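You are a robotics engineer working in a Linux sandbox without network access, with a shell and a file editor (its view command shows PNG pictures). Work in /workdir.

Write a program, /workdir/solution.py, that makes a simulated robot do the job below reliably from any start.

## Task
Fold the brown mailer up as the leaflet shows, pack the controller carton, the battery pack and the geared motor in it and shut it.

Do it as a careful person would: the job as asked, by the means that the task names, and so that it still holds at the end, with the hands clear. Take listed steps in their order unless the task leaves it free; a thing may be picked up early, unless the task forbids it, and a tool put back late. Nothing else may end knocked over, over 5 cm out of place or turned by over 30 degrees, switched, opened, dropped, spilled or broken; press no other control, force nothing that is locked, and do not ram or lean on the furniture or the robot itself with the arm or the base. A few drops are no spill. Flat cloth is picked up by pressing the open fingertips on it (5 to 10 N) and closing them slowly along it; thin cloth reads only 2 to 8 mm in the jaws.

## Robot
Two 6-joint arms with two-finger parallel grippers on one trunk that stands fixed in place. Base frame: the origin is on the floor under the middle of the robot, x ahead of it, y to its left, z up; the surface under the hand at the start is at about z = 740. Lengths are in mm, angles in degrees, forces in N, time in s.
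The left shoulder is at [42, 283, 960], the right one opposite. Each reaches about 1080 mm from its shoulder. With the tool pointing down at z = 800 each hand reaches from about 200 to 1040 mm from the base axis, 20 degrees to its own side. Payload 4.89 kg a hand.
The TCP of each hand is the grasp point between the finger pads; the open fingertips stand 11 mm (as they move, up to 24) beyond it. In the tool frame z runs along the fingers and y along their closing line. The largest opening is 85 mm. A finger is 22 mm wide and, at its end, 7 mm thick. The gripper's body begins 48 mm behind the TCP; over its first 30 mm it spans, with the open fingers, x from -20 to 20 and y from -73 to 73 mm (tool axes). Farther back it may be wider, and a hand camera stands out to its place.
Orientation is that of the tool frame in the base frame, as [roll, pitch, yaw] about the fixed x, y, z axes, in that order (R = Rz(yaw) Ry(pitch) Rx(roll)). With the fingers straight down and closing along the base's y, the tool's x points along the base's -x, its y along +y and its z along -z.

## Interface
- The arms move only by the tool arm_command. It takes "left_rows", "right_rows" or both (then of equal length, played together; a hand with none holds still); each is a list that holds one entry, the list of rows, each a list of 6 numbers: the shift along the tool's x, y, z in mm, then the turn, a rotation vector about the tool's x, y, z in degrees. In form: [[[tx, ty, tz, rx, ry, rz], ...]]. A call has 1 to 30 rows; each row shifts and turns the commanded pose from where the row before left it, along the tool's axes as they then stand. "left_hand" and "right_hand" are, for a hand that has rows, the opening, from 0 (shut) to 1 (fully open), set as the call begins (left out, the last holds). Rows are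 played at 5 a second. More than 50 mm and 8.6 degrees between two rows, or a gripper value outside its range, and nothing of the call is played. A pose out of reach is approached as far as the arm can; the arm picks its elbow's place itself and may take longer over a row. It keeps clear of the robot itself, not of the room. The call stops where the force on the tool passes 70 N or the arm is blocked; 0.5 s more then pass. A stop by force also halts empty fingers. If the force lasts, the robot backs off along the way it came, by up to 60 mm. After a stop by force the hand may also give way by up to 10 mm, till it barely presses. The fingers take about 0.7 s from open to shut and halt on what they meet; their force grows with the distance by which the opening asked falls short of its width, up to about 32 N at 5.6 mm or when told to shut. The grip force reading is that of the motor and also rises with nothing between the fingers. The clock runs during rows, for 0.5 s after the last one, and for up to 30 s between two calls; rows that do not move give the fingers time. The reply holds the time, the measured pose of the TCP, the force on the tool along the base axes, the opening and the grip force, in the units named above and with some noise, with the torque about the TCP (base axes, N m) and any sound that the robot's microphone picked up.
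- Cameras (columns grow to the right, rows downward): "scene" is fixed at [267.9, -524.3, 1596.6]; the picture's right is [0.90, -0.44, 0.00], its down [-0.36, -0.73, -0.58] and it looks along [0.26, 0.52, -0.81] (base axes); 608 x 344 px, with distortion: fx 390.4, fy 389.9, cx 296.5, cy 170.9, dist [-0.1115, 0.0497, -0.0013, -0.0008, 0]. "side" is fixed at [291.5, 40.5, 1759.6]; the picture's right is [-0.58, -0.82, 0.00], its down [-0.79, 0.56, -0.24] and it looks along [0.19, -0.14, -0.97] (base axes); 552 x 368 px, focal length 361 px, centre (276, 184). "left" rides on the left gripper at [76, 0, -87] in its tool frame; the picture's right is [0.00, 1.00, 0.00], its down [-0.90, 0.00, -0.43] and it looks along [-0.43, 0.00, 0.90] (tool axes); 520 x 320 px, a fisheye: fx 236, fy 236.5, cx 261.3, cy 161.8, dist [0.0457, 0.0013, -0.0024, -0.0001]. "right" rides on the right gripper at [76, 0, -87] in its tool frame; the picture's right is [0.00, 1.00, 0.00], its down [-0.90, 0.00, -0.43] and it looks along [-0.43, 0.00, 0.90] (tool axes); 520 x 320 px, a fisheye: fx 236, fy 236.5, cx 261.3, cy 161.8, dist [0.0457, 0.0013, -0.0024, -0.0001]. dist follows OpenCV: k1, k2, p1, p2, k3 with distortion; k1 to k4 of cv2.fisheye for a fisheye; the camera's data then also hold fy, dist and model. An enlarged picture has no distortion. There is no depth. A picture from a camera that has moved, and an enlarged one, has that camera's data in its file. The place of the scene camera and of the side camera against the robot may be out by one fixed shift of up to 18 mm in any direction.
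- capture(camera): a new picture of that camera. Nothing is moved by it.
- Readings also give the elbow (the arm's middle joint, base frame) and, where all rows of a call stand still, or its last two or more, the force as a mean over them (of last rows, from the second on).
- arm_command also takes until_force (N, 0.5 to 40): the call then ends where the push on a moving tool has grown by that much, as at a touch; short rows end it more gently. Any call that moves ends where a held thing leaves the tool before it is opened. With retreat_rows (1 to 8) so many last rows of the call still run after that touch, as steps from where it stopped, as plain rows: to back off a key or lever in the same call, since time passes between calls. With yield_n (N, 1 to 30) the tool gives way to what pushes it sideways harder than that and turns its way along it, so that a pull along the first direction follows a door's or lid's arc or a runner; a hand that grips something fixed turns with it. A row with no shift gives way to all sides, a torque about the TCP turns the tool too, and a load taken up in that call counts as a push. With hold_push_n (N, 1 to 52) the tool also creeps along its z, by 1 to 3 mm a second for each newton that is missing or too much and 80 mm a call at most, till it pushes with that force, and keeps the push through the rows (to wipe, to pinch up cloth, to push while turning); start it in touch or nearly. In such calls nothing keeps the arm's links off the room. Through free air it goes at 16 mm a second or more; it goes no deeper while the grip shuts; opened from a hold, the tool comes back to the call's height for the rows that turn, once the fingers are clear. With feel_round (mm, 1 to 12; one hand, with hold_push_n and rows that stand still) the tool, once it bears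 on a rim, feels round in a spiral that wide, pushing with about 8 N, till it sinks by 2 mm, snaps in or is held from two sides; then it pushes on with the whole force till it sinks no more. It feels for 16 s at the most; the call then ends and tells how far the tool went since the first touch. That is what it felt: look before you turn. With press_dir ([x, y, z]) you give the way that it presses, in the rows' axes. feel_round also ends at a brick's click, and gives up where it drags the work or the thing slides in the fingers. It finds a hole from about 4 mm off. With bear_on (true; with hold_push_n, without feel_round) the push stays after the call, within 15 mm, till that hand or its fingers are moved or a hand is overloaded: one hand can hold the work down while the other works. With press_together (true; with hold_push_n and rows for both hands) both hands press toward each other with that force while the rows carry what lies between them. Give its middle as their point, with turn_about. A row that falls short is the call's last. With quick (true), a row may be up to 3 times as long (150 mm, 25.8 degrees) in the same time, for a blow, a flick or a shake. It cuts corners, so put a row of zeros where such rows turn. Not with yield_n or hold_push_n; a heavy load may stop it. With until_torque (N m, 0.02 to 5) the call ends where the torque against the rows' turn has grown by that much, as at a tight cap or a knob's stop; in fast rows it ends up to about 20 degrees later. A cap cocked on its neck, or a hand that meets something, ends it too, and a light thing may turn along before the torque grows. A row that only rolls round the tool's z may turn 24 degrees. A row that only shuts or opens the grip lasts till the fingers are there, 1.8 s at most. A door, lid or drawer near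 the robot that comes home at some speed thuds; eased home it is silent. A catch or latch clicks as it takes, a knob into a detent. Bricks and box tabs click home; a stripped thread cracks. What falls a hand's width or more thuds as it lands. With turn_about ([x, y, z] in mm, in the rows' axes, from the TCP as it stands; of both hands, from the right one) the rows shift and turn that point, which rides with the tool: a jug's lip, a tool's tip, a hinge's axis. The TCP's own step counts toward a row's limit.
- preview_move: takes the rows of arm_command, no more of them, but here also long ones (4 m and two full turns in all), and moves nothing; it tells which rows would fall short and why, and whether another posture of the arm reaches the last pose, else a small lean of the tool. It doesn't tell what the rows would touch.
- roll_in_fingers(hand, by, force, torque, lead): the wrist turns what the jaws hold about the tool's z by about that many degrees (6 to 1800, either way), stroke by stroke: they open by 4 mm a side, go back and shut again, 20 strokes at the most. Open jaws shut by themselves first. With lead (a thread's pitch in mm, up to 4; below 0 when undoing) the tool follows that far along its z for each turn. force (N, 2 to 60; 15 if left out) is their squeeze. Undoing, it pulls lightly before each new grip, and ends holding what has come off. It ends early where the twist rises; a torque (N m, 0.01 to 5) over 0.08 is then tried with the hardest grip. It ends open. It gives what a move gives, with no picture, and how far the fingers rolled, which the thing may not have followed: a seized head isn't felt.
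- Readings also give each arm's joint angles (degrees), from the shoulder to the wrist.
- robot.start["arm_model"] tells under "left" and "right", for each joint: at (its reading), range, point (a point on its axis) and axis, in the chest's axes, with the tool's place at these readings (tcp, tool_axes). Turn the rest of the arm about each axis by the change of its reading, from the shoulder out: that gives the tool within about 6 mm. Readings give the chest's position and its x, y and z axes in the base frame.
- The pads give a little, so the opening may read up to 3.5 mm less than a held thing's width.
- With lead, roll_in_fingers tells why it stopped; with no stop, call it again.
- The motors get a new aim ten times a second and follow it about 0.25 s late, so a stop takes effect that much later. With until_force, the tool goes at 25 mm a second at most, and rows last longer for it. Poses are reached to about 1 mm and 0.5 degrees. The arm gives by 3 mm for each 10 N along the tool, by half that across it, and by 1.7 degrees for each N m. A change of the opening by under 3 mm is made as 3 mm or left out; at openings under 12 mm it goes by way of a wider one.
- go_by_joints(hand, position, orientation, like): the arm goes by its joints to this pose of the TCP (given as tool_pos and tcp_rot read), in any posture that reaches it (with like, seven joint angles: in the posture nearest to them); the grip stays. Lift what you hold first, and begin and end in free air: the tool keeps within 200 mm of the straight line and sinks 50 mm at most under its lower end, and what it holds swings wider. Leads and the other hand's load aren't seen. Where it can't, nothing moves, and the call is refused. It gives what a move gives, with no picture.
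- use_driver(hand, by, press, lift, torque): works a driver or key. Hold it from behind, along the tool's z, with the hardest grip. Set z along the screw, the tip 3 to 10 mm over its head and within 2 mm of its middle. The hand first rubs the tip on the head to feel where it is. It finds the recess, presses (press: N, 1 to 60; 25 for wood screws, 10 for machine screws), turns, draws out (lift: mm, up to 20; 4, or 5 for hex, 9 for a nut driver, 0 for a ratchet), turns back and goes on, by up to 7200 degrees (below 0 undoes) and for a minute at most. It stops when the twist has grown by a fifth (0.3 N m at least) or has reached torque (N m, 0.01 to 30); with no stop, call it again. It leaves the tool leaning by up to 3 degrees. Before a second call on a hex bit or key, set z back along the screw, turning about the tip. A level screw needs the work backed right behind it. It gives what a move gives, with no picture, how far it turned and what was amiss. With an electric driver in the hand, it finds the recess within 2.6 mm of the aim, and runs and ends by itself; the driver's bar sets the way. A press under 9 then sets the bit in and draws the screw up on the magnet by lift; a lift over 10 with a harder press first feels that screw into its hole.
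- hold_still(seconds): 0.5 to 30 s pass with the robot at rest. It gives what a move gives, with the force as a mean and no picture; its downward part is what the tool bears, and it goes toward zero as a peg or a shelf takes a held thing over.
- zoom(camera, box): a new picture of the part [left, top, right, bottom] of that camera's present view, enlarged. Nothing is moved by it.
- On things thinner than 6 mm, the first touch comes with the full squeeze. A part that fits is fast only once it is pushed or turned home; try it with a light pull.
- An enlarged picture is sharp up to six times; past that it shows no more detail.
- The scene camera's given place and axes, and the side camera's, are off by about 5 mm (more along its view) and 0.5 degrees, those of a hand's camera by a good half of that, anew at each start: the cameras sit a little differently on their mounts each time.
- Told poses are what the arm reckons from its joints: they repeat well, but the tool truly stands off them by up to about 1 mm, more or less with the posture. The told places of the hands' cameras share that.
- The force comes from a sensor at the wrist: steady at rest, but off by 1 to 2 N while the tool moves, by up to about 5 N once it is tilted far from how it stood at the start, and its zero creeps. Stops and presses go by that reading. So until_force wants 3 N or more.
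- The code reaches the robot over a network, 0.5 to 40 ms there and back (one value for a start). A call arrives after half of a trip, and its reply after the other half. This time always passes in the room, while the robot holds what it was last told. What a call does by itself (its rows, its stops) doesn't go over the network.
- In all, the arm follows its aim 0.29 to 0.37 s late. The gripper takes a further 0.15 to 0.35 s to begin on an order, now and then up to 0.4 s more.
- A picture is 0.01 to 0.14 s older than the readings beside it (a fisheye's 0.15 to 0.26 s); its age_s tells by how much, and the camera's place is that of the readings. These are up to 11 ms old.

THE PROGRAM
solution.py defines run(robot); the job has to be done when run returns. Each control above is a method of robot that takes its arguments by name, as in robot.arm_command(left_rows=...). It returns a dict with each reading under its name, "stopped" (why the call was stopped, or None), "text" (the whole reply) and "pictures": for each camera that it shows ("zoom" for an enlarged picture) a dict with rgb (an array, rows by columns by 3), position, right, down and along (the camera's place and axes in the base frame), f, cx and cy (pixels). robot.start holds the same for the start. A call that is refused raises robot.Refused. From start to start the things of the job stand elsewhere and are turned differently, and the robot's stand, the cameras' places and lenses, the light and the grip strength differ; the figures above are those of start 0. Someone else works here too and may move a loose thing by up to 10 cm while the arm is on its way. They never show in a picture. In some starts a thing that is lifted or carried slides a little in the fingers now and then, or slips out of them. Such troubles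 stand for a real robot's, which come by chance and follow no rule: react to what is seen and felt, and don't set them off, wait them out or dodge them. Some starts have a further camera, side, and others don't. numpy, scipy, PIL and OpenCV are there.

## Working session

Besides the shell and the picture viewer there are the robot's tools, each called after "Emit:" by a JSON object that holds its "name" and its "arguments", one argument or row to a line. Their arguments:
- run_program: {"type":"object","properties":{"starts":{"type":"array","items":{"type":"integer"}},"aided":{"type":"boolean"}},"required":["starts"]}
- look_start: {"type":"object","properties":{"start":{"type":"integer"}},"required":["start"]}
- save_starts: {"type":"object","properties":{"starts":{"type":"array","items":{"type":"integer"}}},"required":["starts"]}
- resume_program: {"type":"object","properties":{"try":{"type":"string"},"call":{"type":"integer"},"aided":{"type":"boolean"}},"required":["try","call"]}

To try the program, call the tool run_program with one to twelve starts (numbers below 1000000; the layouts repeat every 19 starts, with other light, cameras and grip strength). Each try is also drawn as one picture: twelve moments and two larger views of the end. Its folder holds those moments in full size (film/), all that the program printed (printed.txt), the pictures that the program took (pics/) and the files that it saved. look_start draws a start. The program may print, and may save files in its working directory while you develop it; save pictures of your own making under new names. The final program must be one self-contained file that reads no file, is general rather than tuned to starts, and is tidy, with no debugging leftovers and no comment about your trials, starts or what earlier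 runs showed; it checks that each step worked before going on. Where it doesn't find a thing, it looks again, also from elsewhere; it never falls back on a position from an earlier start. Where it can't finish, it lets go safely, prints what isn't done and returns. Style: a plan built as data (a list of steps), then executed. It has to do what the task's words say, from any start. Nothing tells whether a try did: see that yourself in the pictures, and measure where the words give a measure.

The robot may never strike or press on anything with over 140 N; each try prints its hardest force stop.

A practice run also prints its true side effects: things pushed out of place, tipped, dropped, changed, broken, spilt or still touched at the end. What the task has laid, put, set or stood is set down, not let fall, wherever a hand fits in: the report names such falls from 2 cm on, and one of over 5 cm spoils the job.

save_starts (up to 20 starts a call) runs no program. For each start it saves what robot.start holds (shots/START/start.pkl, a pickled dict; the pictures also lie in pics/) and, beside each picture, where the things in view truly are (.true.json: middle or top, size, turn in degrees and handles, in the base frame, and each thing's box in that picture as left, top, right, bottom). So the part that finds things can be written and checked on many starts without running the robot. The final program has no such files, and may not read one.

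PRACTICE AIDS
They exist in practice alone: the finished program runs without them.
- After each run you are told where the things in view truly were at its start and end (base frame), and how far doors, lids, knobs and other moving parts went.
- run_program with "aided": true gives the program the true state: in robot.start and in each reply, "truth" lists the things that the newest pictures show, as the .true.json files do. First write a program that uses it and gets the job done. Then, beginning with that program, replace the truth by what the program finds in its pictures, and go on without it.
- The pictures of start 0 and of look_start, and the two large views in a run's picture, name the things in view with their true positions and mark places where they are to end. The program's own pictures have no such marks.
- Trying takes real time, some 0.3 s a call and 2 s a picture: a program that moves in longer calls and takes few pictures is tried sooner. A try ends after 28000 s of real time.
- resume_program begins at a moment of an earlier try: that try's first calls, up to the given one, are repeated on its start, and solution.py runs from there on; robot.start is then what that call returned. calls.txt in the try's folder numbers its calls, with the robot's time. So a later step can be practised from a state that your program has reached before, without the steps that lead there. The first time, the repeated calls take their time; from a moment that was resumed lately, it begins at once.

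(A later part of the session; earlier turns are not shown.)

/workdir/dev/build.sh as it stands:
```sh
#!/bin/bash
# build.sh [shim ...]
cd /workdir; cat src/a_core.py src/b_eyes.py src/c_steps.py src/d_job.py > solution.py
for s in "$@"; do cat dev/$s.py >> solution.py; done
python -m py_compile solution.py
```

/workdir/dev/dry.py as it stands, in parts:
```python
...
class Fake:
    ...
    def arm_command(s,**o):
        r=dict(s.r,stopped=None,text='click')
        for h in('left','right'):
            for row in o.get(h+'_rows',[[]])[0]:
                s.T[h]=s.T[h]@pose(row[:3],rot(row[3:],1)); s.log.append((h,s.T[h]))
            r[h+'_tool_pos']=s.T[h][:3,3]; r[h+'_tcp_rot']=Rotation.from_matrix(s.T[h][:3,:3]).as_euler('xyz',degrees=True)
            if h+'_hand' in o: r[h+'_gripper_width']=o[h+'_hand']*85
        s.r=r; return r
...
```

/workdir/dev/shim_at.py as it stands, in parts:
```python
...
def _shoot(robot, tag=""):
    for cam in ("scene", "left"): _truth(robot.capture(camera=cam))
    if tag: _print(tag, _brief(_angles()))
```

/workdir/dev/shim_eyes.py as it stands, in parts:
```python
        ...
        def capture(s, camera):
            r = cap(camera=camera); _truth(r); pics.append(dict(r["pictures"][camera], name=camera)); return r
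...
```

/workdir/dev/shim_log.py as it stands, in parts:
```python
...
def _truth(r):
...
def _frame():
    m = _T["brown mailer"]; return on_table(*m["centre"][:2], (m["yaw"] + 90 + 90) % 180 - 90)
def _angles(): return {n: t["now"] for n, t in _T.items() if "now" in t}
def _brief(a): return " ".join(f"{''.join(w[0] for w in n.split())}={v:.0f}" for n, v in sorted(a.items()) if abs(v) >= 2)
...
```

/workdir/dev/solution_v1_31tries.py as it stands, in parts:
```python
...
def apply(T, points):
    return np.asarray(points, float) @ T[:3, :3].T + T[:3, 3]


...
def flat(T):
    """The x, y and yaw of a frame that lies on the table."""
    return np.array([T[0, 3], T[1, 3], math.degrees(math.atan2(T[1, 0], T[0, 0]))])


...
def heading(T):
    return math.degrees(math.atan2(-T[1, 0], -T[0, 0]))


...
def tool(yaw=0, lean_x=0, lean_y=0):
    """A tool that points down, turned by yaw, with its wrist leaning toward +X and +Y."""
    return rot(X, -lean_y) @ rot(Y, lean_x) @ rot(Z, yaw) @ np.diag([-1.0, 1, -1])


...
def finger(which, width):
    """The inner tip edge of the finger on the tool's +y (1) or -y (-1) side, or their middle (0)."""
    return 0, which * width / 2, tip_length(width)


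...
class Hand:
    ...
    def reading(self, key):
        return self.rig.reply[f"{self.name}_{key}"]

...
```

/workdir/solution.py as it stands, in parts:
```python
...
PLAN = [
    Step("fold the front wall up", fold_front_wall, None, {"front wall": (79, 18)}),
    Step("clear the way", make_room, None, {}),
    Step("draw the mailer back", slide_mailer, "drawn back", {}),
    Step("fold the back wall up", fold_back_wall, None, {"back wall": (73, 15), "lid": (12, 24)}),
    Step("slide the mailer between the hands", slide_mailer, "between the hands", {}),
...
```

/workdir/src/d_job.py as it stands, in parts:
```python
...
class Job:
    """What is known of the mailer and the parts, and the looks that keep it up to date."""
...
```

View /workdir/runs/103_start731035/film.png

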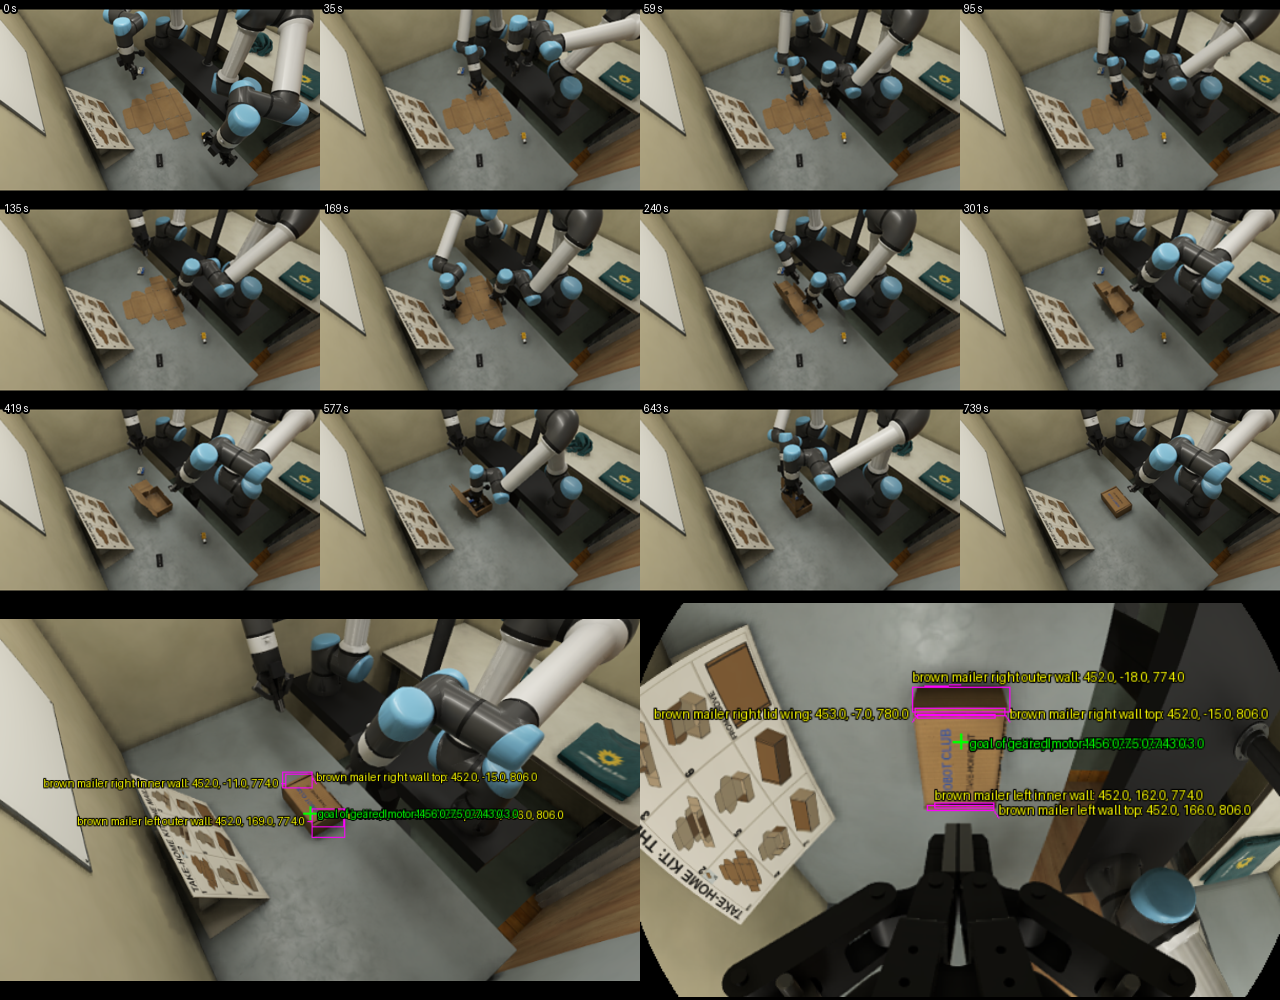

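View /workdir/runs/103_start731030/film.png

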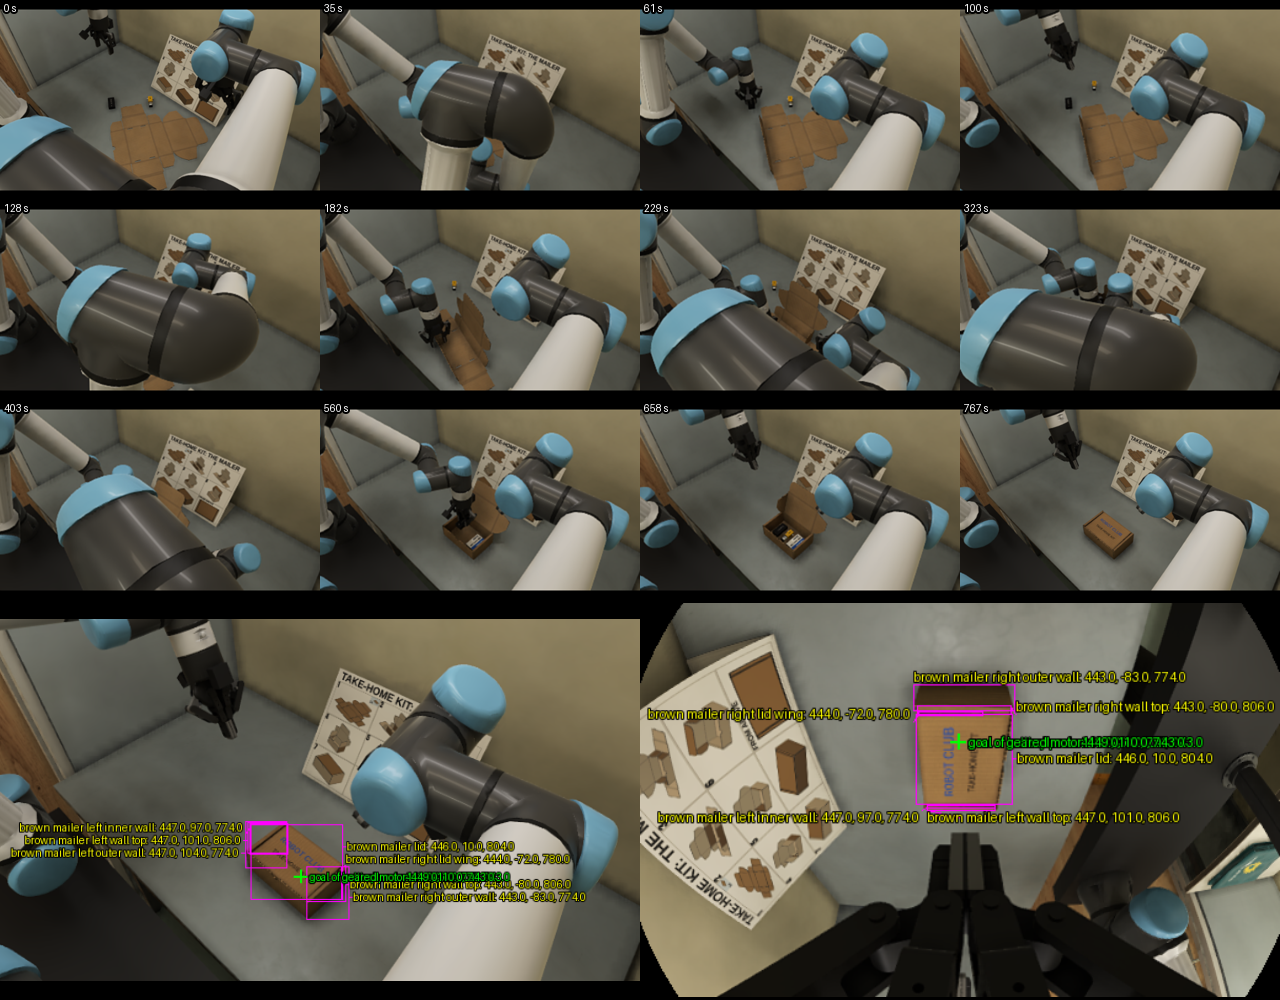

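```bash
cd /workdir; cat dev/shim_log.py; cat dev/shim_at.py; cat dev/shim_eyes.py; cat dev/x.py | head -40; cat dev/ed.py; cat dev/sh.sh; sed -n 13,100p runs/103_start731035/calls.txt | tr '\n' ';'
```

```text
# ======================= dev: logging
import sys, pickle, time as _time
np.set_printoptions(precision=1, suppress=True, linewidth=200)
_log = open("log.txt", "w"); _T = {}; _looks = []
def log(*a): print(*a, file=_log, flush=True)
def _truth(r):
    T = {t["name"].replace("brown mailer ", ""): t for t in r.get("truth", [])}
    if T:
        _T.update(T); ex = _frame()[:3, 0] if "brown mailer" in _T else X
        def slope(names, sg):
            v = [np.array(T[n]["axis"]) for n in names if n in T]; v = [x * np.sign(x[2]) for x in v if abs(x[2]) > .2]
            return float(np.mean([math.degrees(math.atan2(x[2], sg * x @ ex)) for x in v])) if v else None
        for w, sg in (("back", 1), ("front", -1)):
            b = slope([f"left {w} ear", f"right {w} ear"], sg)
            if b is not None and w + " wall" not in T: _T[w + " wall"] = {"now": b}
        b = slope(["left lid wing", "right lid wing"], 1)
        if b is not None and "lid" not in T and "back wall" in _T: _T["lid"] = {"now": b - _T["back wall"]["now"]}
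    return T
def _frame():
    m = _T["brown mailer"]; return on_table(*m["centre"][:2], (m["yaw"] + 90 + 90) % 180 - 90)
def _angles(): return {n: t["now"] for n, t in _T.items() if "now" in t}
def _brief(a): return " ".join(f"{''.join(w[0] for w in n.split())}={v:.0f}" for n, v in sorted(a.items()) if abs(v) >= 2)
_play = Rig.play
def _logged(self, paths, grips, options):
    _play(self, paths, grips, options); r = self.reply; T = _truth(r); f = sys._getframe(1)
    while f.f_code.co_name in ("move", "go", "grip", "relax", "pinch", "carry"): f = f.f_back
    self.n = getattr(self, "n", 0) + 1; o = f"{r['time']:.0f} {f.f_code.co_name}:{f.f_lineno}"
    for h in self.hands.values():
        if h in paths or np.linalg.norm(h.force) > 6:
            p = apply(h.pose, (0, 0, tip_length(h.width))); e = (h.pose - h.local(h.aim))[:3, 3]
            o += " %s(%.0f,%.0f,%.0f)" % (h.name[0].upper() if h in paths else h.name[0], *p) + (" e%.0f,%.0f,%.0f" % tuple(e) if np.abs(e).max() > 1.5 else "")
            o += (" F%.0f,%.0f,%.0f" % tuple(h.force) if np.abs(h.force).max() > 3 else "") + f" w{h.width:.1f}"
    if T and "brown mailer" in _T:
        a = {n: v for n, v in _angles().items() if abs(v - _logged.last.get(n, 0)) >= 2}; _logged.last.update(a)
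        o += " | " + " ".join(f"{''.join(w[0] for w in n.split())}={v:.0f}" for n, v in sorted(a.items()))
        d = flat(inv(self.frame) @ _frame())
        if np.abs(d).max() > 1.6 or _T["brown mailer"]["tilt"] > 1: o += " @%.0f,%.0f,%.0f t%d" % (*d, _T["brown mailer"]["tilt"])
    extra = [x[:400 if "reach" in x else 90] for x in r["text"].split("\n") if "reach" in x or not x.startswith(("left", "right", "chest", "time", "stops so"))]
    log(o, *extra)
_logged.last = {}
Rig.play = _logged
_carry_out = Job.carry_out
def _co(self, step):
    log("==", step.name); return _carry_out(self, step)
Job.carry_out = _co
_print = print
def print(*a, **k):
    _print(*a, **k)
    if not k: log("!!", *a)
def _keep(tag, pics, job, **more):
    _looks.append(dict(tag=tag, truth=dict(_T), pics=[dict(p, rgb=cv2.imencode(".png", p["rgb"])[1]) for p in pics], **more))
    pickle.dump(_looks, open("looks.pkl", "wb"))


def _at(robot, done):
    job = Job(robot); rig = job.rig; _truth(robot.start)
    for step in PLAN:
        job.expected.update(step.folds)
        if step.name == done: break
    for h in rig.hands.values(): h.aim[:3, :3] = (h.mirror @ LOOKOUT @ h.mirror)[:3, :3]
    _shoot(robot)
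    rig.frame = _frame(); job.state[:3] = flat(rig.frame); job.state[ANGLES] = [job.expected[f][0] for f in FOLDS]
    job.places = {"drawn back": rig.frame, "between the hands": rig.frame}
    return job
def _shoot(robot, tag=""):
    for cam in ("scene", "left"): _truth(robot.capture(camera=cam))
    if tag: _print(tag, _brief(_angles()))



# ======================= dev: log what the eyes see
import time as _t
_look = Job.look
def _lk(self, *hands):
    cap = self.rig.robot.capture; pics = []
    class R:
        def capture(s, camera):
            r = cap(camera=camera); _truth(r); pics.append(dict(r["pictures"][camera], name=camera)); return r
        def __getattr__(s, k): return getattr(real, k)
    real = self.rig.robot; self.rig.robot = R()
    try: v = _look(self, *hands)
    finally: self.rig.robot = real
    f = sys._getframe(1)
    while f.f_code.co_name == "look_from": f = f.f_back
    _keep(f.f_code.co_name, pics, self, state=self.state.copy(), expected=dict(self.expected), wanted=f.f_locals.get("wanted"), frame=self.rig.frame); return v
Job.look = _lk
def _after(name):
    real = getattr(Job, name)
    def f(self, *a):
        out = real(self, *a); o = f"   seen {flat(self.mailer)} {_brief(self.folds)}"
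        if "brown mailer" in _T:
            A = _angles(); o += f" ERR {flat(inv(_frame()) @ self.mailer)} " + _brief({n: v - A[n] for n, v in self.folds.items() if n in A and abs(v - A[n]) > 4})
        log(o, *([self.state[19:], {p.name[0]: flat(F) for p, F in self.parts.items()}] if name == "survey" else [])); return out
    setattr(Job, name, f)
_after("see_mailer"); _after("survey")
_spot = Job.spot
def _sp(self, parts, views):
    out = _spot(self, parts, views)
    for part in parts if views and sys._getframe(3).f_code.co_name != "survey" else []:
        if part in out: log("   part", part.name, "MISSING"); continue
        F = self.parts[part]; t = _T.get(part.name)
        log("   part", part.name, flat(inv(self.mailer) @ F).round(), *(["ERR", flat(inv(on_table(*t["centre"][:2], (t["yaw"] + 90) % 180 - 90)) @ F).round(), t["centre"][2], t["tilt"]] if t else []))
    return out
Job.spot = _sp


def run(robot):
    job = _at(robot, "fold the tuck flap"); L, R = job.rig.hands.values()
    job.state[19:] = [2.317, 0.414, 6.81, -0.153, 0.56, 0.198, 1.057, 0.185, -1.66, -0.188, -0.122, 0.241]
    job.see_mailer({})
    global ATTEMPTS; ATTEMPTS = 2
    go = Hand.go
    def spy(self, *a, **k):
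        go(self, *a, **k)
        if sys._getframe(1).f_code.co_name in ("straddle", "shut_lid"):
            r = robot.capture(camera="left"); _truth(r); _truth(robot.capture(camera="right")); log("      ", _brief({k: v for k, v in _angles().items() if k in ("lid", "tuck flap", "back wall", "front wall")}), flat(inv(job.rig.frame) @ _frame()))
    Hand.go = spy
    for step in PLAN[19:]:
        try: job.carry_out(step); _shoot(robot, step.name)
        except Trouble: return
def sub(f,a,b):
    s=open(f).read(); assert s.count(a)==1,(f,a,s.count(a)); open(f,'w').write(s.replace(a,b))
def between(f,a,b,new):
    s=open(f).read(); i=s.index(a); j=s.index(b,i); open(f,'w').write(s[:i]+new+s[j:])
a='/workdir/src/a_core.py'; b='/workdir/src/b_eyes.py'; c='/workdir/src/c_steps.py'; d='/workdir/src/d_job.py'
#!/bin/bash
cut -c1-170 /workdir/runs/$1*/log.txt | sed 's/lock_first_side/lfs/; s/lock_second_side/lss/; s/squeeze_side/sq/; s/draw_down/sq_dd/; s/wrap_side/wr/; s/uncurl_side/un/; s/get_under_side/gus/' | sed -E 's/ [lr]\([^)]*\) e\S+ F\S+ w\S+//' | grep -E "$2"
13 14.0 s arm_command;14 16.2 s arm_command;15 17.5 s arm_command;16 19.5 s arm_command;17 22.3 s arm_command;18 23.7 s arm_command;19 25.0 s arm_command;20 26.0 s arm_command;21 27.2 s arm_command;22 28.0 s arm_command;23 29.3 s arm_command;24 32.7 s arm_command;25 33.6 s arm_command;26 34.8 s arm_command;27 38.5 s arm_command;28 41.5 s arm_command;29 43.8 s arm_command;30 44.8 s hold_still;31 44.8 s capture;32 44.8 s capture;33 47.6 s arm_command;34 48.8 s arm_command;35 50.5 s arm_command;36 53.1 s arm_command;37 54.6 s arm_command;38 55.8 s arm_command;39 56.9 s arm_command;40 58.1 s arm_command;41 59.1 s arm_command;42 61.0 s arm_command;43 62.2 s arm_command;44 63.3 s arm_command;45 64.1 s arm_command;46 65.4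 s arm_command;47 66.4 s arm_command;48 67.5 s arm_command;49 68.4 s arm_command;50 69.6 s arm_command;51 73.1 s arm_command;52 73.9 s arm_command;53 75.2 s arm_command;54 78.6 s arm_command;55 81.6 s arm_command;56 83.9 s arm_command;57 84.9 s hold_still;58 84.9 s capture;59 85.0 s capture;60 87.8 s arm_command;61 89.1 s arm_command;62 91.1 s arm_command;63 93.8 s arm_command;64 95.2 s arm_command;65 96.5 s arm_command;66 97.5 s arm_command;67 98.8 s arm_command;68 99.6 s arm_command;69 101.5 s arm_command;70 102.7 s arm_command;71 103.7 s arm_command;72 106.8 s arm_command;73 112.3 s hold_still;74 114.5 s arm_command;75 116.5 s arm_command;76 119.6 s arm_command;77 120.6 s hold_still;78 120.6 s capture;79 120.7 s capture;80 122.5 s arm_command;81 123.5 s hold_still;82 123.6 s capture;83 123.6 s capture;84 125.8 s arm_command;85 127.7 s arm_command;86 129.7 s arm_command;87 131.2 s arm_command;88 132.2 s arm_command;89 134.8 s arm_command;90 137.3 s arm_command;91 138.3 s hold_still;92 138.3 s capture;93 138.3 s capture;94 140.7 s arm_command;95 142.6 s arm_command;96 144.8 s arm_command;97 146.0 s arm_command;98 149.3 s arm_command;99 150.7 s arm_command;100 152.0 s arm_command;
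```

```bash
cd /workdir; cp dev/x.py dev/x_old.py; cat > dev/x.py <<'EOF'


del PLAN[1:]
EOF
dev/build.sh shim_log shim_eyes x; sed -n '/^def lift_flap/,/^def fold_back/p' solution.py | head -3; grep -n "^def lift_flap" solution.py
```

```text
def lift_flap(hand, crease, out, length, y):
    """Raise a flat flap by the friction of a fingertip on its edge. Returns the felt error in X."""
    edge = (11 * out, 0, TIP)
510:def lift_flap(hand, crease, out, length, y):
```

Emit:
{"name": "run_program", "arguments": {
  "starts": [731035],
  "aided": true
}}

```text
start 731035: the program ran to its end; ended at 50 s after 33 calls; force stops 0; side effects: none; picture: runs/104_start731035/film.png
truly, at the start (base frame, mm): brown mailer middle [399.0, 136.0, 741.0], turned -105.0 degrees; controller carton middle [377.0, -255.0, 749.0], turned 48.0 degrees; brown mailer inside top [403.0, 135.0, 743.0], turned -105.0 degrees; battery pack middle [646.0, 402.0, 749.0], turned 61.0 degrees; geared motor middle [354.0, 442.0, 749.0], turned 58.0 degrees; brown mailer right lid wing middle [549.0, -13.0, 741.0], turned to 0.0 degrees (shut 90.0, open 0.0); brown mailer right back ear middle [457.0, 1.0, 741.0], turned to 0.0 degrees (shut 90.0, open 0.0); brown mailer lid middle [575.0, 90.0, 741.0], turned to -0.0 degrees (shut 90.0, open 0.0); brown mailer tuck flap middle [658.0, 69.0, 741.0], turned to -0.0 degrees (shut 90.0, open 0.0); brown mailer back wall middle [488.0, 113.0, 741.0], turned to -0.0 degrees (shut 90.0, open 0.0); brown mailer right outer wall middle [367.0, 14.0, 741.0], turned to -0.0 degrees (shut 90.0, open 0.0); leaflet middle [833.0, 66.0, 873.0], turned -87.0 degrees; brown mailer right wall top middle [358.0, -21.0, 741.0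], turned to 0.0 degrees (shut 90.0, open 0.0); brown mailer left inner wall middle [449.0, 327.0, 741.0], turned to 0.0 degrees (shut 90.0, open 0.0); brown mailer left lid wing middle [602.0, 193.0, 741.0], turned to 0.0 degrees (shut 90.0, open 0.0); brown mailer right inner wall middle [350.0, -55.0, 741.0], turned to 0.0 degrees (shut 90.0, open 0.0)
truly, at the end (base frame, mm): brown mailer middle [400.0, 136.0, 742.0], turned -105.0 degrees; controller carton middle [377.0, -255.0, 749.0], turned 48.0 degrees; brown mailer inside top [404.0, 135.0, 743.0], turned -105.0 degrees; battery pack middle [646.0, 402.0, 749.0], turned 61.0 degrees; geared motor middle [354.0, 442.0, 749.0], turned 58.0 degrees; brown mailer left front ear middle [366.0, 265.0, 772.0], turned to -0.8 degrees (shut 90.0, open 0.0); brown mailer left outer wall middle [431.0, 258.0, 742.0], turned to 0.0 degrees (shut 90.0, open 0.0); brown mailer left wall top middle [440.0, 293.0, 742.0], turned to -0.0 degrees (shut 90.0, open 0.0); brown mailer front wall middle [337.0, 153.0, 773.0], turned to 79.9 degrees (shut 90.0, open 0.0); brown mailer left inner wall middle [449.0, 327.0, 742.0], turned to -0.0 degrees (shut 90.0, open 0.0); brown mailer right back ear middle [458.0, 1.0, 742.0], turned to 0.0 degrees (shut 90.0, open 0.0); brown mailer right inner wall middle [350.0, -54.0, 742.0], turned to -0.0 degrees (shut 90.0, open 0.0); brown mailer right wall top middle [359.0, -20.0, 742.0], turned to -0.0 degrees (shut 90.0, open 0.0); brown mailer right front ear middle [308.0, 40.0, 772.0], turned to -0.8 degrees (shut 90.0, open 0.0); brown mailer left back ear middle [516.0, 226.0, 742.0], turned to 0.0 degrees (shut 90.0, open 0.0); brown mailer right outer wall middle [368.0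, 14.0, 742.0], turned to 0.0 degrees (shut 90.0, open 0.0)
truly, parts that move: brown mailer right lid wing turns from 90 (shut) to 0 (open) degrees: 0 at the start, 0 to 0 on the way, -0 at the end; brown mailer right back ear turns from 90 (shut) to 0 (open) degrees: 0 at the start, 0 to 0 on the way, 0 at the end; brown mailer lid turns from 90 (shut) to 0 (open) degrees: -0 at the start, -0 to -0 on the way, -0 at the end; brown mailer tuck flap turns from 90 (shut) to 0 (open) degrees: -0 at the start, -0 to -0 on the way, -0 at the end; brown mailer back wall turns from 90 (shut) to 0 (open) degrees: -0 at the start, -0 to -0 on the way, 0 at the end; brown mailer right outer wall turns from 90 (shut) to 0 (open) degrees: -0 at the start, -0 to -0 on the way, 0 at the end; brown mailer right wall top turns from 90 (shut) to 0 (open) degrees: 0 at the start, 0 to 0 on the way, -0 at the end; brown mailer left inner wall turns from 90 (shut) to 0 (open) degrees: 0 at the start, 0 to 0 on the way, -0 at the end
The mailer is packed and shut.
```

```bash
cd /workdir; cat runs/104_start731035/log.txt | cut -c1-220
```

```text
3 stand_back:1236 L(428,190,446) w0.0 R(428,190,445) w0.0 |  @399,136,-15 t0
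7 stand_back:1236 L(17,138,325) w0.0 R(100,181,326) w0.0 | 
11 stand_back:1236 L(-1,128,310) w0.0 R(79,182,310) w0.0 | 
14 stand_back:1236 L(-2,127,310) w0.0 R(78,183,310) w0.0 | 
   seen [400.  136.4 -14.5]  ERR [0.8 0.7 0.5]  [-1.1 -3.9 -2.  -0.1 -0.1 -0.1  1.2  2.5 -4.6 -0.4  0.3  0.2] {'g': array([354.1, 441.4,  56.3]), 'b': array([642.1, 399.7,  60.9]), 'c': array([ 377.6, -254.3,   47.9])}
== fold the front wall up
16 fold_front_wall:549 R(35,21,65) w0.0 | 
17 fold_front_wall:550 R(35,21,14) w0.0 | 
20 fold_front_wall:552 R(35,21,9) e3,1,16 F4,8,38 w0.0 | 
22 fold_front_wall:554 L(-131,40,170) w0.0 r(35,21,9) e3,1,16 F4,7,38 w0.0 | 
24 lift_flap:518 L(-141,-27,70) w0.0 r(35,21,9) e3,1,16 F4,7,38 w0.0 | 
25 lift_flap:519 L(-142,-27,7) w0.0 r(35,21,9) e3,1,16 F3,6,38 w0.0 | 
26 lift_flap:520 L(-140,-27,0) w0.0 r(35,21,9) e3,1,16 F4,7,37 w0.0 | 
28 lift_flap:523 L(-136,-27,0) e-3,0,1 F-6,-0,6 w0.0 r(35,21,9) e3,1,16 F4,7,37 w0.0 | 
28 lift_flap:523 L(-135,-27,0) e-6,0,1 F-14,-1,7 w0.0 r(35,21,9) e3,1,16 F5,7,37 w0.0 | 
30 lift_flap:530 L(-135,-27,5) e-6,0,-2 F-12,-2,-1 w0.0 r(35,21,9) e3,0,16 F5,6,37 w0.0 | fw=5
32 lift_flap:531 L(-104,-27,57) e-5,1,5 F-17,3,21 w0.0 r(36,21,9) e3,0,16 F7,4,36 w0.0 | fw=60
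33 lift_flap:533 L(-139,-27,68) w0.0 r(36,21,9) e3,0,16 F7,5,37 w0.0 | fw=26
36 fold_front_wall:563 L(-39,-27,32) e-3,0,1 F-6,-0,5 w0.0 r(36,21,9) e3,0,16 F6,4,37 w0.0 | fw=137 lfe=-4 rfe=-4
43 fold_front_wall:566 L(-113,-27,150) w0.0 r(36,21,9) e3,0,16 F6,5,37 w0.0 | fw=80 rfe=-1
45 fold_front_wall:567 R(35,110,176) w0.0 | lfe=-1
48 stand_back:1236 L(-2,127,310) w0.0 R(78,182,310) w0.0 | 
   seen [401.1 136.9 -14.5] fw=80 ERR [0.8 1.1 0.5] 
!! The mailer is packed and shut.
```

```bash
cd /workdir; cat > dev/x.py <<'EOF'


def run(robot):
    job = Job(robot); rig = job.rig; _truth(robot.start)
    for h in rig.hands.values(): _print(h.name, h.reading("tool_pos"), h.reading("tcp_rot"), h.reading("force"), h.reading("joint angles"))
    _shoot(robot, "start"); _truth(robot.capture(camera="right"))
    robot.zoom(camera="left", box=[180, 140, 340, 260]); robot.zoom(camera="right", box=[160, 60, 400, 260])
    rig.frame = _frame(); _print(flat(rig.frame), _brief(_angles()))
    for h in rig.hands.values():
        _print(h.name, [apply(h.pose, finger(k, h.width)) for k in (1, 0, -1)], heading(h.pose), h.force, h.width)
EOF
dev/build.sh shim_log shim_at x
```

```text
(no output)
```

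Emit:
{"name": "resume_program", "arguments": {
  "try": "103_start731035",
  "call": 23,
  "aided": true
}}

```text
start 731035: the program ran to its end; ended at 29 s after 5 calls; force stops 1, the hardest at 70 N; side effects: kit mailer is still touched; picture: runs/105_start731035/film.png
truly, at the start (base frame, mm): brown mailer middle [399.0, 136.0, 741.0], turned -105.0 degrees; controller carton middle [377.0, -255.0, 749.0], turned 48.0 degrees; brown mailer inside top [403.0, 135.0, 743.0], turned -105.0 degrees; battery pack middle [646.0, 402.0, 749.0], turned 61.0 degrees; geared motor middle [354.0, 442.0, 749.0], turned 58.0 degrees; brown mailer right lid wing middle [549.0, -13.0, 741.0], turned to 0.0 degrees (shut 90.0, open 0.0); brown mailer right back ear middle [457.0, 1.0, 741.0], turned to 0.0 degrees (shut 90.0, open 0.0); brown mailer lid middle [575.0, 90.0, 741.0], turned to -0.0 degrees (shut 90.0, open 0.0); brown mailer tuck flap middle [658.0, 69.0, 741.0], turned to -0.0 degrees (shut 90.0, open 0.0); brown mailer back wall middle [488.0, 113.0, 741.0], turned to -0.0 degrees (shut 90.0, open 0.0); brown mailer right outer wall middle [367.0, 14.0, 741.0], turned to -0.0 degrees (shut 90.0, open 0.0); leaflet middle [833.0, 66.0, 873.0], turned -87.0 degrees; brown mailer right wall top middle [358.0, -21.0, 741.0], turned to 0.0 degrees (shut 90.0, open 0.0); brown mailer left inner wall middle [449.0, 327.0, 741.0], turned to 0.0 degrees (shut 90.0, open 0.0); brown mailer left lid wing middle [602.0, 193.0, 741.0], turned to 0.0 degrees (shut 90.0, open 0.0); brown mailer right inner wall middle [350.0, -55.0, 741.0], turned to 0.0 degrees (shut 90.0, open 0.0)
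truly, at the end (base frame, mm): brown mailer middle [399.0, 136.0, 741.0], turned -105.0 degrees; controller carton middle [377.0, -255.0, 749.0], turned 48.0 degrees; brown mailer inside top [403.0, 135.0, 743.0], turned -105.0 degrees; battery pack middle [646.0, 402.0, 749.0], turned 61.0 degrees; geared motor middle [354.0, 442.0, 749.0], turned 58.0 degrees; brown mailer back wall middle [488.0, 113.0, 741.0], turned to 0.0 degrees (shut 90.0, open 0.0); brown mailer right outer wall middle [368.0, 14.0, 742.0], turned to 0.0 degrees (shut 90.0, open 0.0); brown mailer right back ear middle [457.0, 1.0, 742.0], turned to 0.0 degrees (shut 90.0, open 0.0); brown mailer front wall middle [311.0, 159.0, 742.0], turned to 0.0 degrees (shut 90.0, open 0.0); brown mailer right wall top middle [359.0, -20.0, 742.0], turned to -0.0 degrees (shut 90.0, open 0.0); brown mailer right front ear middle [283.0, 46.0, 742.0], turned to 0.0 degrees (shut 90.0, open 0.0); brown mailer lid middle [575.0, 91.0, 741.0], turned to -0.0 degrees (shut 90.0, open 0.0); brown mailer left back ear middle [516.0, 226.0, 742.0], turned to 0.0 degrees (shut 90.0, open 0.0); brown mailer right lid wing middle [549.0, -12.0, 741.0], turned to 0.0 degrees (shut 90.0, open 0.0); brown mailer left outer wall middle [431.0, 258.0, 742.0], turned to 0.0 degrees (shut 90.0, open 0.0); brown mailer right inner wall middle [350.0, -55.0, 742.0], turned to -0.0 degrees (shut 90.0, open 0.0)
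truly, parts that move: brown mailer right lid wing turns from 90 (shut) to 0 (open) degrees: 0 at the start, 0 to 0 on the way, 0 at the end; brown mailer right back ear turns from 90 (shut) to 0 (open) degrees: 0 at the start, 0 to 0 on the way, 0 at the end; brown mailer lid turns from 90 (shut) to 0 (open) degrees: -0 at the start, -0 to -0 on the way, -0 at the end; brown mailer tuck flap turns from 90 (shut) to 0 (open) degrees: -0 at the start, -0 to -0 on the way, -0 at the end; brown mailer back wall turns from 90 (shut) to 0 (open) degrees: -0 at the start, -0 to -0 on the way, 0 at the end; brown mailer right outer wall turns from 90 (shut) to 0 (open) degrees: -0 at the start, -0 to -0 on the way, 0 at the end; brown mailer right wall top turns from 90 (shut) to 0 (open) degrees: 0 at the start, 0 to 0 on the way, -0 at the end; brown mailer left inner wall turns from 90 (shut) to 0 (open) degrees: 0 at the start, 0 to 0 on the way, 0 at the end
left [264.1, 144.4, 834.4] [-179.8, -1.9, 161.4] [-0.5, -0.5, -0.4] [30.0, -3.2, 0.0, 144.3, 139.3, 89.4, 11.4]
right [424.8, 93.9, 769.0] [-179.2, 35.8, -103.8] [1.7, -1.7, 2.5] [33.5, 39.2, 0.0, 122.2, 189.9, 67.3, -36.6]
start 
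[399. 136. -15.] 
left [array([-133.3,  -26.8,   70.2]), array([-133.3,  -26.8,   70.2]), array([-133.3,  -26.8,   70.2])] -3.5999999999999925 [-0.4 -0.6 -0.4] 0.0
right [array([35.9, 19.8,  9.4]), array([35.9, 19.8,  9.4]), array([35.9, 19.8,  9.4])] -91.20000000000003 [2.1 1.2 2.5] 0.0
```

```bash
cd /workdir; cat > dev/x.py <<'EOF'


def run(robot):
    job = Job(robot); rig = job.rig; _truth(robot.start)
    _print(robot.start["text"])
    _shoot(robot, "start"); _truth(robot.capture(camera="right")); robot.capture(camera="side")
    rig.frame = _frame(); _print(flat(rig.frame), _brief(_angles()))
    for h in rig.hands.values():
        _print(h.name, [apply(h.pose, finger(k, h.width)) for k in (1, 0, -1)], heading(h.pose), h.force, h.width)
EOF
dev/build.sh shim_log shim_at x
```

```text
(no output)
```

Emit:
{"name": "resume_program", "arguments": {
  "try": "103_start731035",
  "call": 20,
  "aided": true
}}

```text
start 731035: the program ran to its end; ended at 26 s after 4 calls; force stops 0; side effects: kit mailer is still touched; picture: runs/106_start731035/film.png
truly, at the start (base frame, mm): brown mailer middle [399.0, 136.0, 741.0], turned -105.0 degrees; controller carton middle [377.0, -255.0, 749.0], turned 48.0 degrees; brown mailer inside top [403.0, 135.0, 743.0], turned -105.0 degrees; battery pack middle [646.0, 402.0, 749.0], turned 61.0 degrees; geared motor middle [354.0, 442.0, 749.0], turned 58.0 degrees; brown mailer right lid wing middle [549.0, -13.0, 741.0], turned to 0.0 degrees (shut 90.0, open 0.0); brown mailer right back ear middle [457.0, 1.0, 741.0], turned to 0.0 degrees (shut 90.0, open 0.0); brown mailer lid middle [575.0, 90.0, 741.0], turned to -0.0 degrees (shut 90.0, open 0.0); brown mailer tuck flap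 middle [658.0, 69.0, 741.0], turned to -0.0 degrees (shut 90.0, open 0.0); brown mailer back wall middle [488.0, 113.0, 741.0], turned to -0.0 degrees (shut 90.0, open 0.0); brown mailer right outer wall middle [367.0, 14.0, 741.0], turned to -0.0 degrees (shut 90.0, open 0.0); leaflet middle [833.0, 66.0, 873.0], turned -87.0 degrees; brown mailer right wall top middle [358.0, -21.0, 741.0], turned to 0.0 degrees (shut 90.0, open 0.0); brown mailer left inner wall middle [449.0, 327.0, 741.0], turned to 0.0 degrees (shut 90.0, open 0.0); brown mailer left lid wing middle [602.0, 193.0, 741.0], turned to 0.0 degrees (shut 90.0, open 0.0); brown mailer right inner wall middle [350.0, -55.0, 741.0], turned to 0.0 degrees (shut 90.0, open 0.0)
truly, at the end (base frame, mm): brown mailer middle [399.0, 136.0, 741.0], turned -105.0 degrees; controller carton middle [377.0, -255.0, 749.0], turned 48.0 degrees; brown mailer inside top [403.0, 135.0, 743.0], turned -105.0 degrees; battery pack middle [646.0, 402.0, 749.0], turned 61.0 degrees; geared motor middle [354.0, 442.0, 749.0], turned 58.0 degrees; brown mailer front wall middle [311.0, 159.0, 742.0], turned to 0.0 degrees (shut 90.0, open 0.0); brown mailer back wall middle [488.0, 113.0, 741.0], turned to 0.0 degrees (shut 90.0, open 0.0); brown mailer right outer wall middle [368.0, 14.0, 741.0], turned to 0.0 degrees (shut 90.0, open 0.0); brown mailer right back ear middle [457.0, 1.0, 741.0], turned to 0.0 degrees (shut 90.0, open 0.0); brown mailer right front ear middle [283.0, 46.0, 742.0], turned to 0.0 degrees (shut 90.0, open 0.0); brown mailer right wall top middle [359.0, -21.0, 742.0], turned to -0.0 degrees (shut 90.0, open 0.0); brown mailer left front ear middle [341.0, 271.0, 742.0], turned to -0.0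 degrees (shut 90.0, open 0.0); brown mailer lid middle [575.0, 91.0, 742.0], turned to -0.0 degrees (shut 90.0, open 0.0); brown mailer left back ear middle [516.0, 226.0, 742.0], turned to 0.0 degrees (shut 90.0, open 0.0); brown mailer right lid wing middle [549.0, -12.0, 742.0], turned to -0.0 degrees (shut 90.0, open 0.0); brown mailer left outer wall middle [431.0, 258.0, 742.0], turned to 0.0 degrees (shut 90.0, open 0.0)
truly, parts that move: brown mailer right lid wing turns from 90 (shut) to 0 (open) degrees: 0 at the start, 0 to 0 on the way, -0 at the end; brown mailer right back ear turns from 90 (shut) to 0 (open) degrees: 0 at the start, 0 to 0 on the way, 0 at the end; brown mailer lid turns from 90 (shut) to 0 (open) degrees: -0 at the start, -0 to -0 on the way, -0 at the end; brown mailer tuck flap turns from 90 (shut) to 0 (open) degrees: -0 at the start, -0 to -0 on the way, -0 at the end; brown mailer back wall turns from 90 (shut) to 0 (open) degrees: -0 at the start, -0 to -0 on the way, 0 at the end; brown mailer right outer wall turns from 90 (shut) to 0 (open) degrees: -0 at the start, -0 to -0 on the way, 0 at the end; brown mailer right wall top turns from 90 (shut) to 0 (open) degrees: 0 at the start, 0 to 0 on the way, -0 at the end; brown mailer left inner wall turns from 90 (shut) to 0 (open) degrees: 0 at the start, 0 to 0 on the way, 0 at the end
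time: 26.0
left_tool_pos: [259.1, 145.6, 764.5]
left_tcp_rot: [-179.8, -1.9, 161.3]
left_force: [-0.4, -0.5, 2.3]
left_ft_torque: [0.01, -0.06, -0.01]
left_gripper_width: 0.0
left_grip_force: 20.0
left_joint angles: [30.3, 11.1, 0.0, 148.6, 157.9, 89.4, 11.6]
left_elbow: [127.0, 373.0, 1377.1]
right_tool_pos: [424.8, 94.1, 768.4]
right_tcp_rot: [-179.2, 35.8, -103.9]
right_force: [2.2, -9.1, 37.0]
right_ft_torque: [0.16, 0.18, 0.21]
right_gripper_width: 0.0
right_grip_force: 14.9
right_joint angles: [33.5, 39.3, 0.0, 122.1, 189.8, 67.3, -36.6]
right_elbow: [280.9, -266.1, 1289.0]
left joints allow a turn about the tool's z of: [180.0, -160.0]
chest position: [-0.5, -0.3, 959.9]
chest axes: [[1.0, 0.0, 0.0005], [0.0, 1.0, 0.0003], [-0.0005, -0.0003, 1.0]]
start 
[399. 136. -15.] 
left [array([-138.4,  -27. ,    0.3]), array([-138.4,  -27. ,    0.3]), array([-138.4,  -27. ,    0.3])] -3.6999999999999895 [-0.3 -0.6  2.3] 0.0
right [array([35.8, 19.6,  8.8]), array([35.8, 19.6,  8.8]), array([35.8, 19.6,  8.8])] -91.09999999999998 [ 4.5  8.2 37. ] 0.0
```

Emit:
{"name": "resume_program", "arguments": {
  "try": "103_start731035",
  "call": 22,
  "aided": true
}}

```text
start 731035: the program ran to its end; ended at 28 s after 4 calls; force stops 1, the hardest at 70 N; side effects: kit mailer is still touched; picture: runs/107_start731035/film.png
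truly, at the start (base frame, mm): brown mailer middle [399.0, 136.0, 741.0], turned -105.0 degrees; controller carton middle [377.0, -255.0, 749.0], turned 48.0 degrees; brown mailer inside top [403.0, 135.0, 743.0], turned -105.0 degrees; battery pack middle [646.0, 402.0, 749.0], turned 61.0 degrees; geared motor middle [354.0, 442.0, 749.0], turned 58.0 degrees; brown mailer right lid wing middle [549.0, -13.0, 741.0], turned to 0.0 degrees (shut 90.0, open 0.0); brown mailer right back ear middle [457.0, 1.0, 741.0], turned to 0.0 degrees (shut 90.0, open 0.0); brown mailer lid middle [575.0, 90.0, 741.0], turned to -0.0 degrees (shut 90.0, open 0.0); brown mailer tuck flap middle [658.0, 69.0, 741.0], turned to -0.0 degrees (shut 90.0, open 0.0); brown mailer back wall middle [488.0, 113.0, 741.0], turned to -0.0 degrees (shut 90.0, open 0.0); brown mailer right outer wall middle [367.0, 14.0, 741.0], turned to -0.0 degrees (shut 90.0, open 0.0); leaflet middle [833.0, 66.0, 873.0], turned -87.0 degrees; brown mailer right wall top middle [358.0, -21.0, 741.0], turned to 0.0 degrees (shut 90.0, open 0.0); brown mailer left inner wall middle [449.0, 327.0, 741.0], turned to 0.0 degrees (shut 90.0, open 0.0); brown mailer left lid wing middle [602.0, 193.0, 741.0], turned to 0.0 degrees (shut 90.0, open 0.0); brown mailer right inner wall middle [350.0, -55.0, 741.0], turned to 0.0 degrees (shut 90.0, open 0.0)
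truly, at the end (base frame, mm): brown mailer middle [399.0, 136.0, 741.0], turned -105.0 degrees; controller carton middle [377.0, -255.0, 749.0], turned 48.0 degrees; brown mailer inside top [403.0, 135.0, 743.0], turned -105.0 degrees; battery pack middle [646.0, 402.0, 749.0], turned 61.0 degrees; geared motor middle [354.0, 442.0, 749.0], turned 58.0 degrees; brown mailer front wall middle [311.0, 159.0, 742.0], turned to 0.0 degrees (shut 90.0, open 0.0); brown mailer back wall middle [488.0, 113.0, 741.0], turned to 0.0 degrees (shut 90.0, open 0.0); brown mailer right outer wall middle [368.0, 14.0, 742.0], turned to 0.0 degrees (shut 90.0, open 0.0); brown mailer right back ear middle [457.0, 1.0, 742.0], turned to 0.0 degrees (shut 90.0, open 0.0); brown mailer right front ear middle [283.0, 46.0, 742.0], turned to 0.0 degrees (shut 90.0, open 0.0); brown mailer right wall top middle [359.0, -20.0, 742.0], turned to -0.0 degrees (shut 90.0, open 0.0); brown mailer left front ear middle [341.0, 271.0, 742.0], turned to -0.0 degrees (shut 90.0, open 0.0); brown mailer lid middle [575.0, 91.0, 741.0], turned to 0.0 degrees (shut 90.0, open 0.0); brown mailer left back ear middle [516.0, 226.0, 742.0], turned to 0.0 degrees (shut 90.0, open 0.0); brown mailer right lid wing middle [549.0, -12.0, 741.0], turned to 0.0 degrees (shut 90.0, open 0.0); brown mailer left outer wall middle [431.0, 258.0, 742.0], turned to 0.0 degrees (shut 90.0, open 0.0)
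truly, parts that move: brown mailer right lid wing turns from 90 (shut) to 0 (open) degrees: 0 at the start, 0 to 0 on the way, 0 at the end; brown mailer right back ear turns from 90 (shut) to 0 (open) degrees: 0 at the start, 0 to 0 on the way, 0 at the end; brown mailer lid turns from 90 (shut) to 0 (open) degrees: -0 at the start, -0 to -0 on the way, 0 at the end; brown mailer tuck flap turns from 90 (shut) to 0 (open) degrees: -0 at the start, -0 to -0 on the way, -0 at the end; brown mailer back wall turns from 90 (shut) to 0 (open) degrees: -0 at the start, -0 to -0 on the way, 0 at the end; brown mailer right outer wall turns from 90 (shut) to 0 (open) degrees: -0 at the start, -0 to -0 on the way, 0 at the end; brown mailer right wall top turns from 90 (shut) to 0 (open) degrees: 0 at the start, 0 to 0 on the way, -0 at the end; brown mailer left inner wall turns from 90 (shut) to 0 (open) degrees: 0 at the start, 0 to 0 on the way, 0 at the end
time: 28.0
left_tool_pos: [262.1, 144.5, 764.6]
left_tcp_rot: [-179.8, -1.9, 161.3]
left_force: [0.7, -0.3, 1.7]
left_mean force: [0.36, -0.23, 1.93]
left_ft_torque: [0.03, 0.03, 0.01]
left_gripper_width: 0.0
left_grip_force: 20.5
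left_joint angles: [30.2, 11.4, 0.0, 148.1, 157.6, 89.4, 11.6]
left_elbow: [129.0, 372.0, 1376.9]
right_tool_pos: [424.8, 94.0, 769.1]
right_tcp_rot: [-179.2, 35.8, -103.8]
right_force: [1.2, -1.6, 2.5]
right_mean force: [0.83, -1.76, 2.73]
right_ft_torque: [0.14, 0.15, 0.16]
right_gripper_width: 0.0
right_grip_force: 14.9
right_joint angles: [33.5, 39.2, 0.0, 122.2, 189.9, 67.3, -36.6]
right_elbow: [280.0, -266.1, 1289.1]
left joints allow a turn about the tool's z of: [180.0, -160.0]
chest position: [0.0, -0.0, 959.9]
chest axes: [[1.0, 0.0, 0.0], [0.0, 1.0, 0.0], [0.0, 0.0, 1.0]]
stops so far: 1, the hardest at 70 N
start 
[399. 136. -15.] 
left [array([-135.2,  -27.3,    0.4]), array([-135.2,  -27.3,    0.4]), array([-135.2,  -27.3,    0.4])] -3.6999999999999895 [ 0.8 -0.1  1.7] 0.0
right [array([35.8, 19.7,  9.5]), array([35.8, 19.7,  9.5]), array([35.8, 19.7,  9.5])] -91.20000000000003 [1.6 1.2 2.5] 0.0
```

```bash
cd /workdir; cat > dev/x.py <<'EOF'


def run(robot):
    np.set_printoptions(precision=2)
    step = tool(-4, 2).T @ X
    for k in range(9):
        r = robot.arm_command(left_rows=[[[*(step * 1.0), 0, 0, 0]]])
        _print(k, r["left_tool_pos"], r["left_force"], r["left_ft_torque"], r["right_force"], r["stopped"])
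        if r["stopped"]: _print(r["text"]); break
EOF
dev/build.sh shim_log shim_at x
```

```text
(no output)
```

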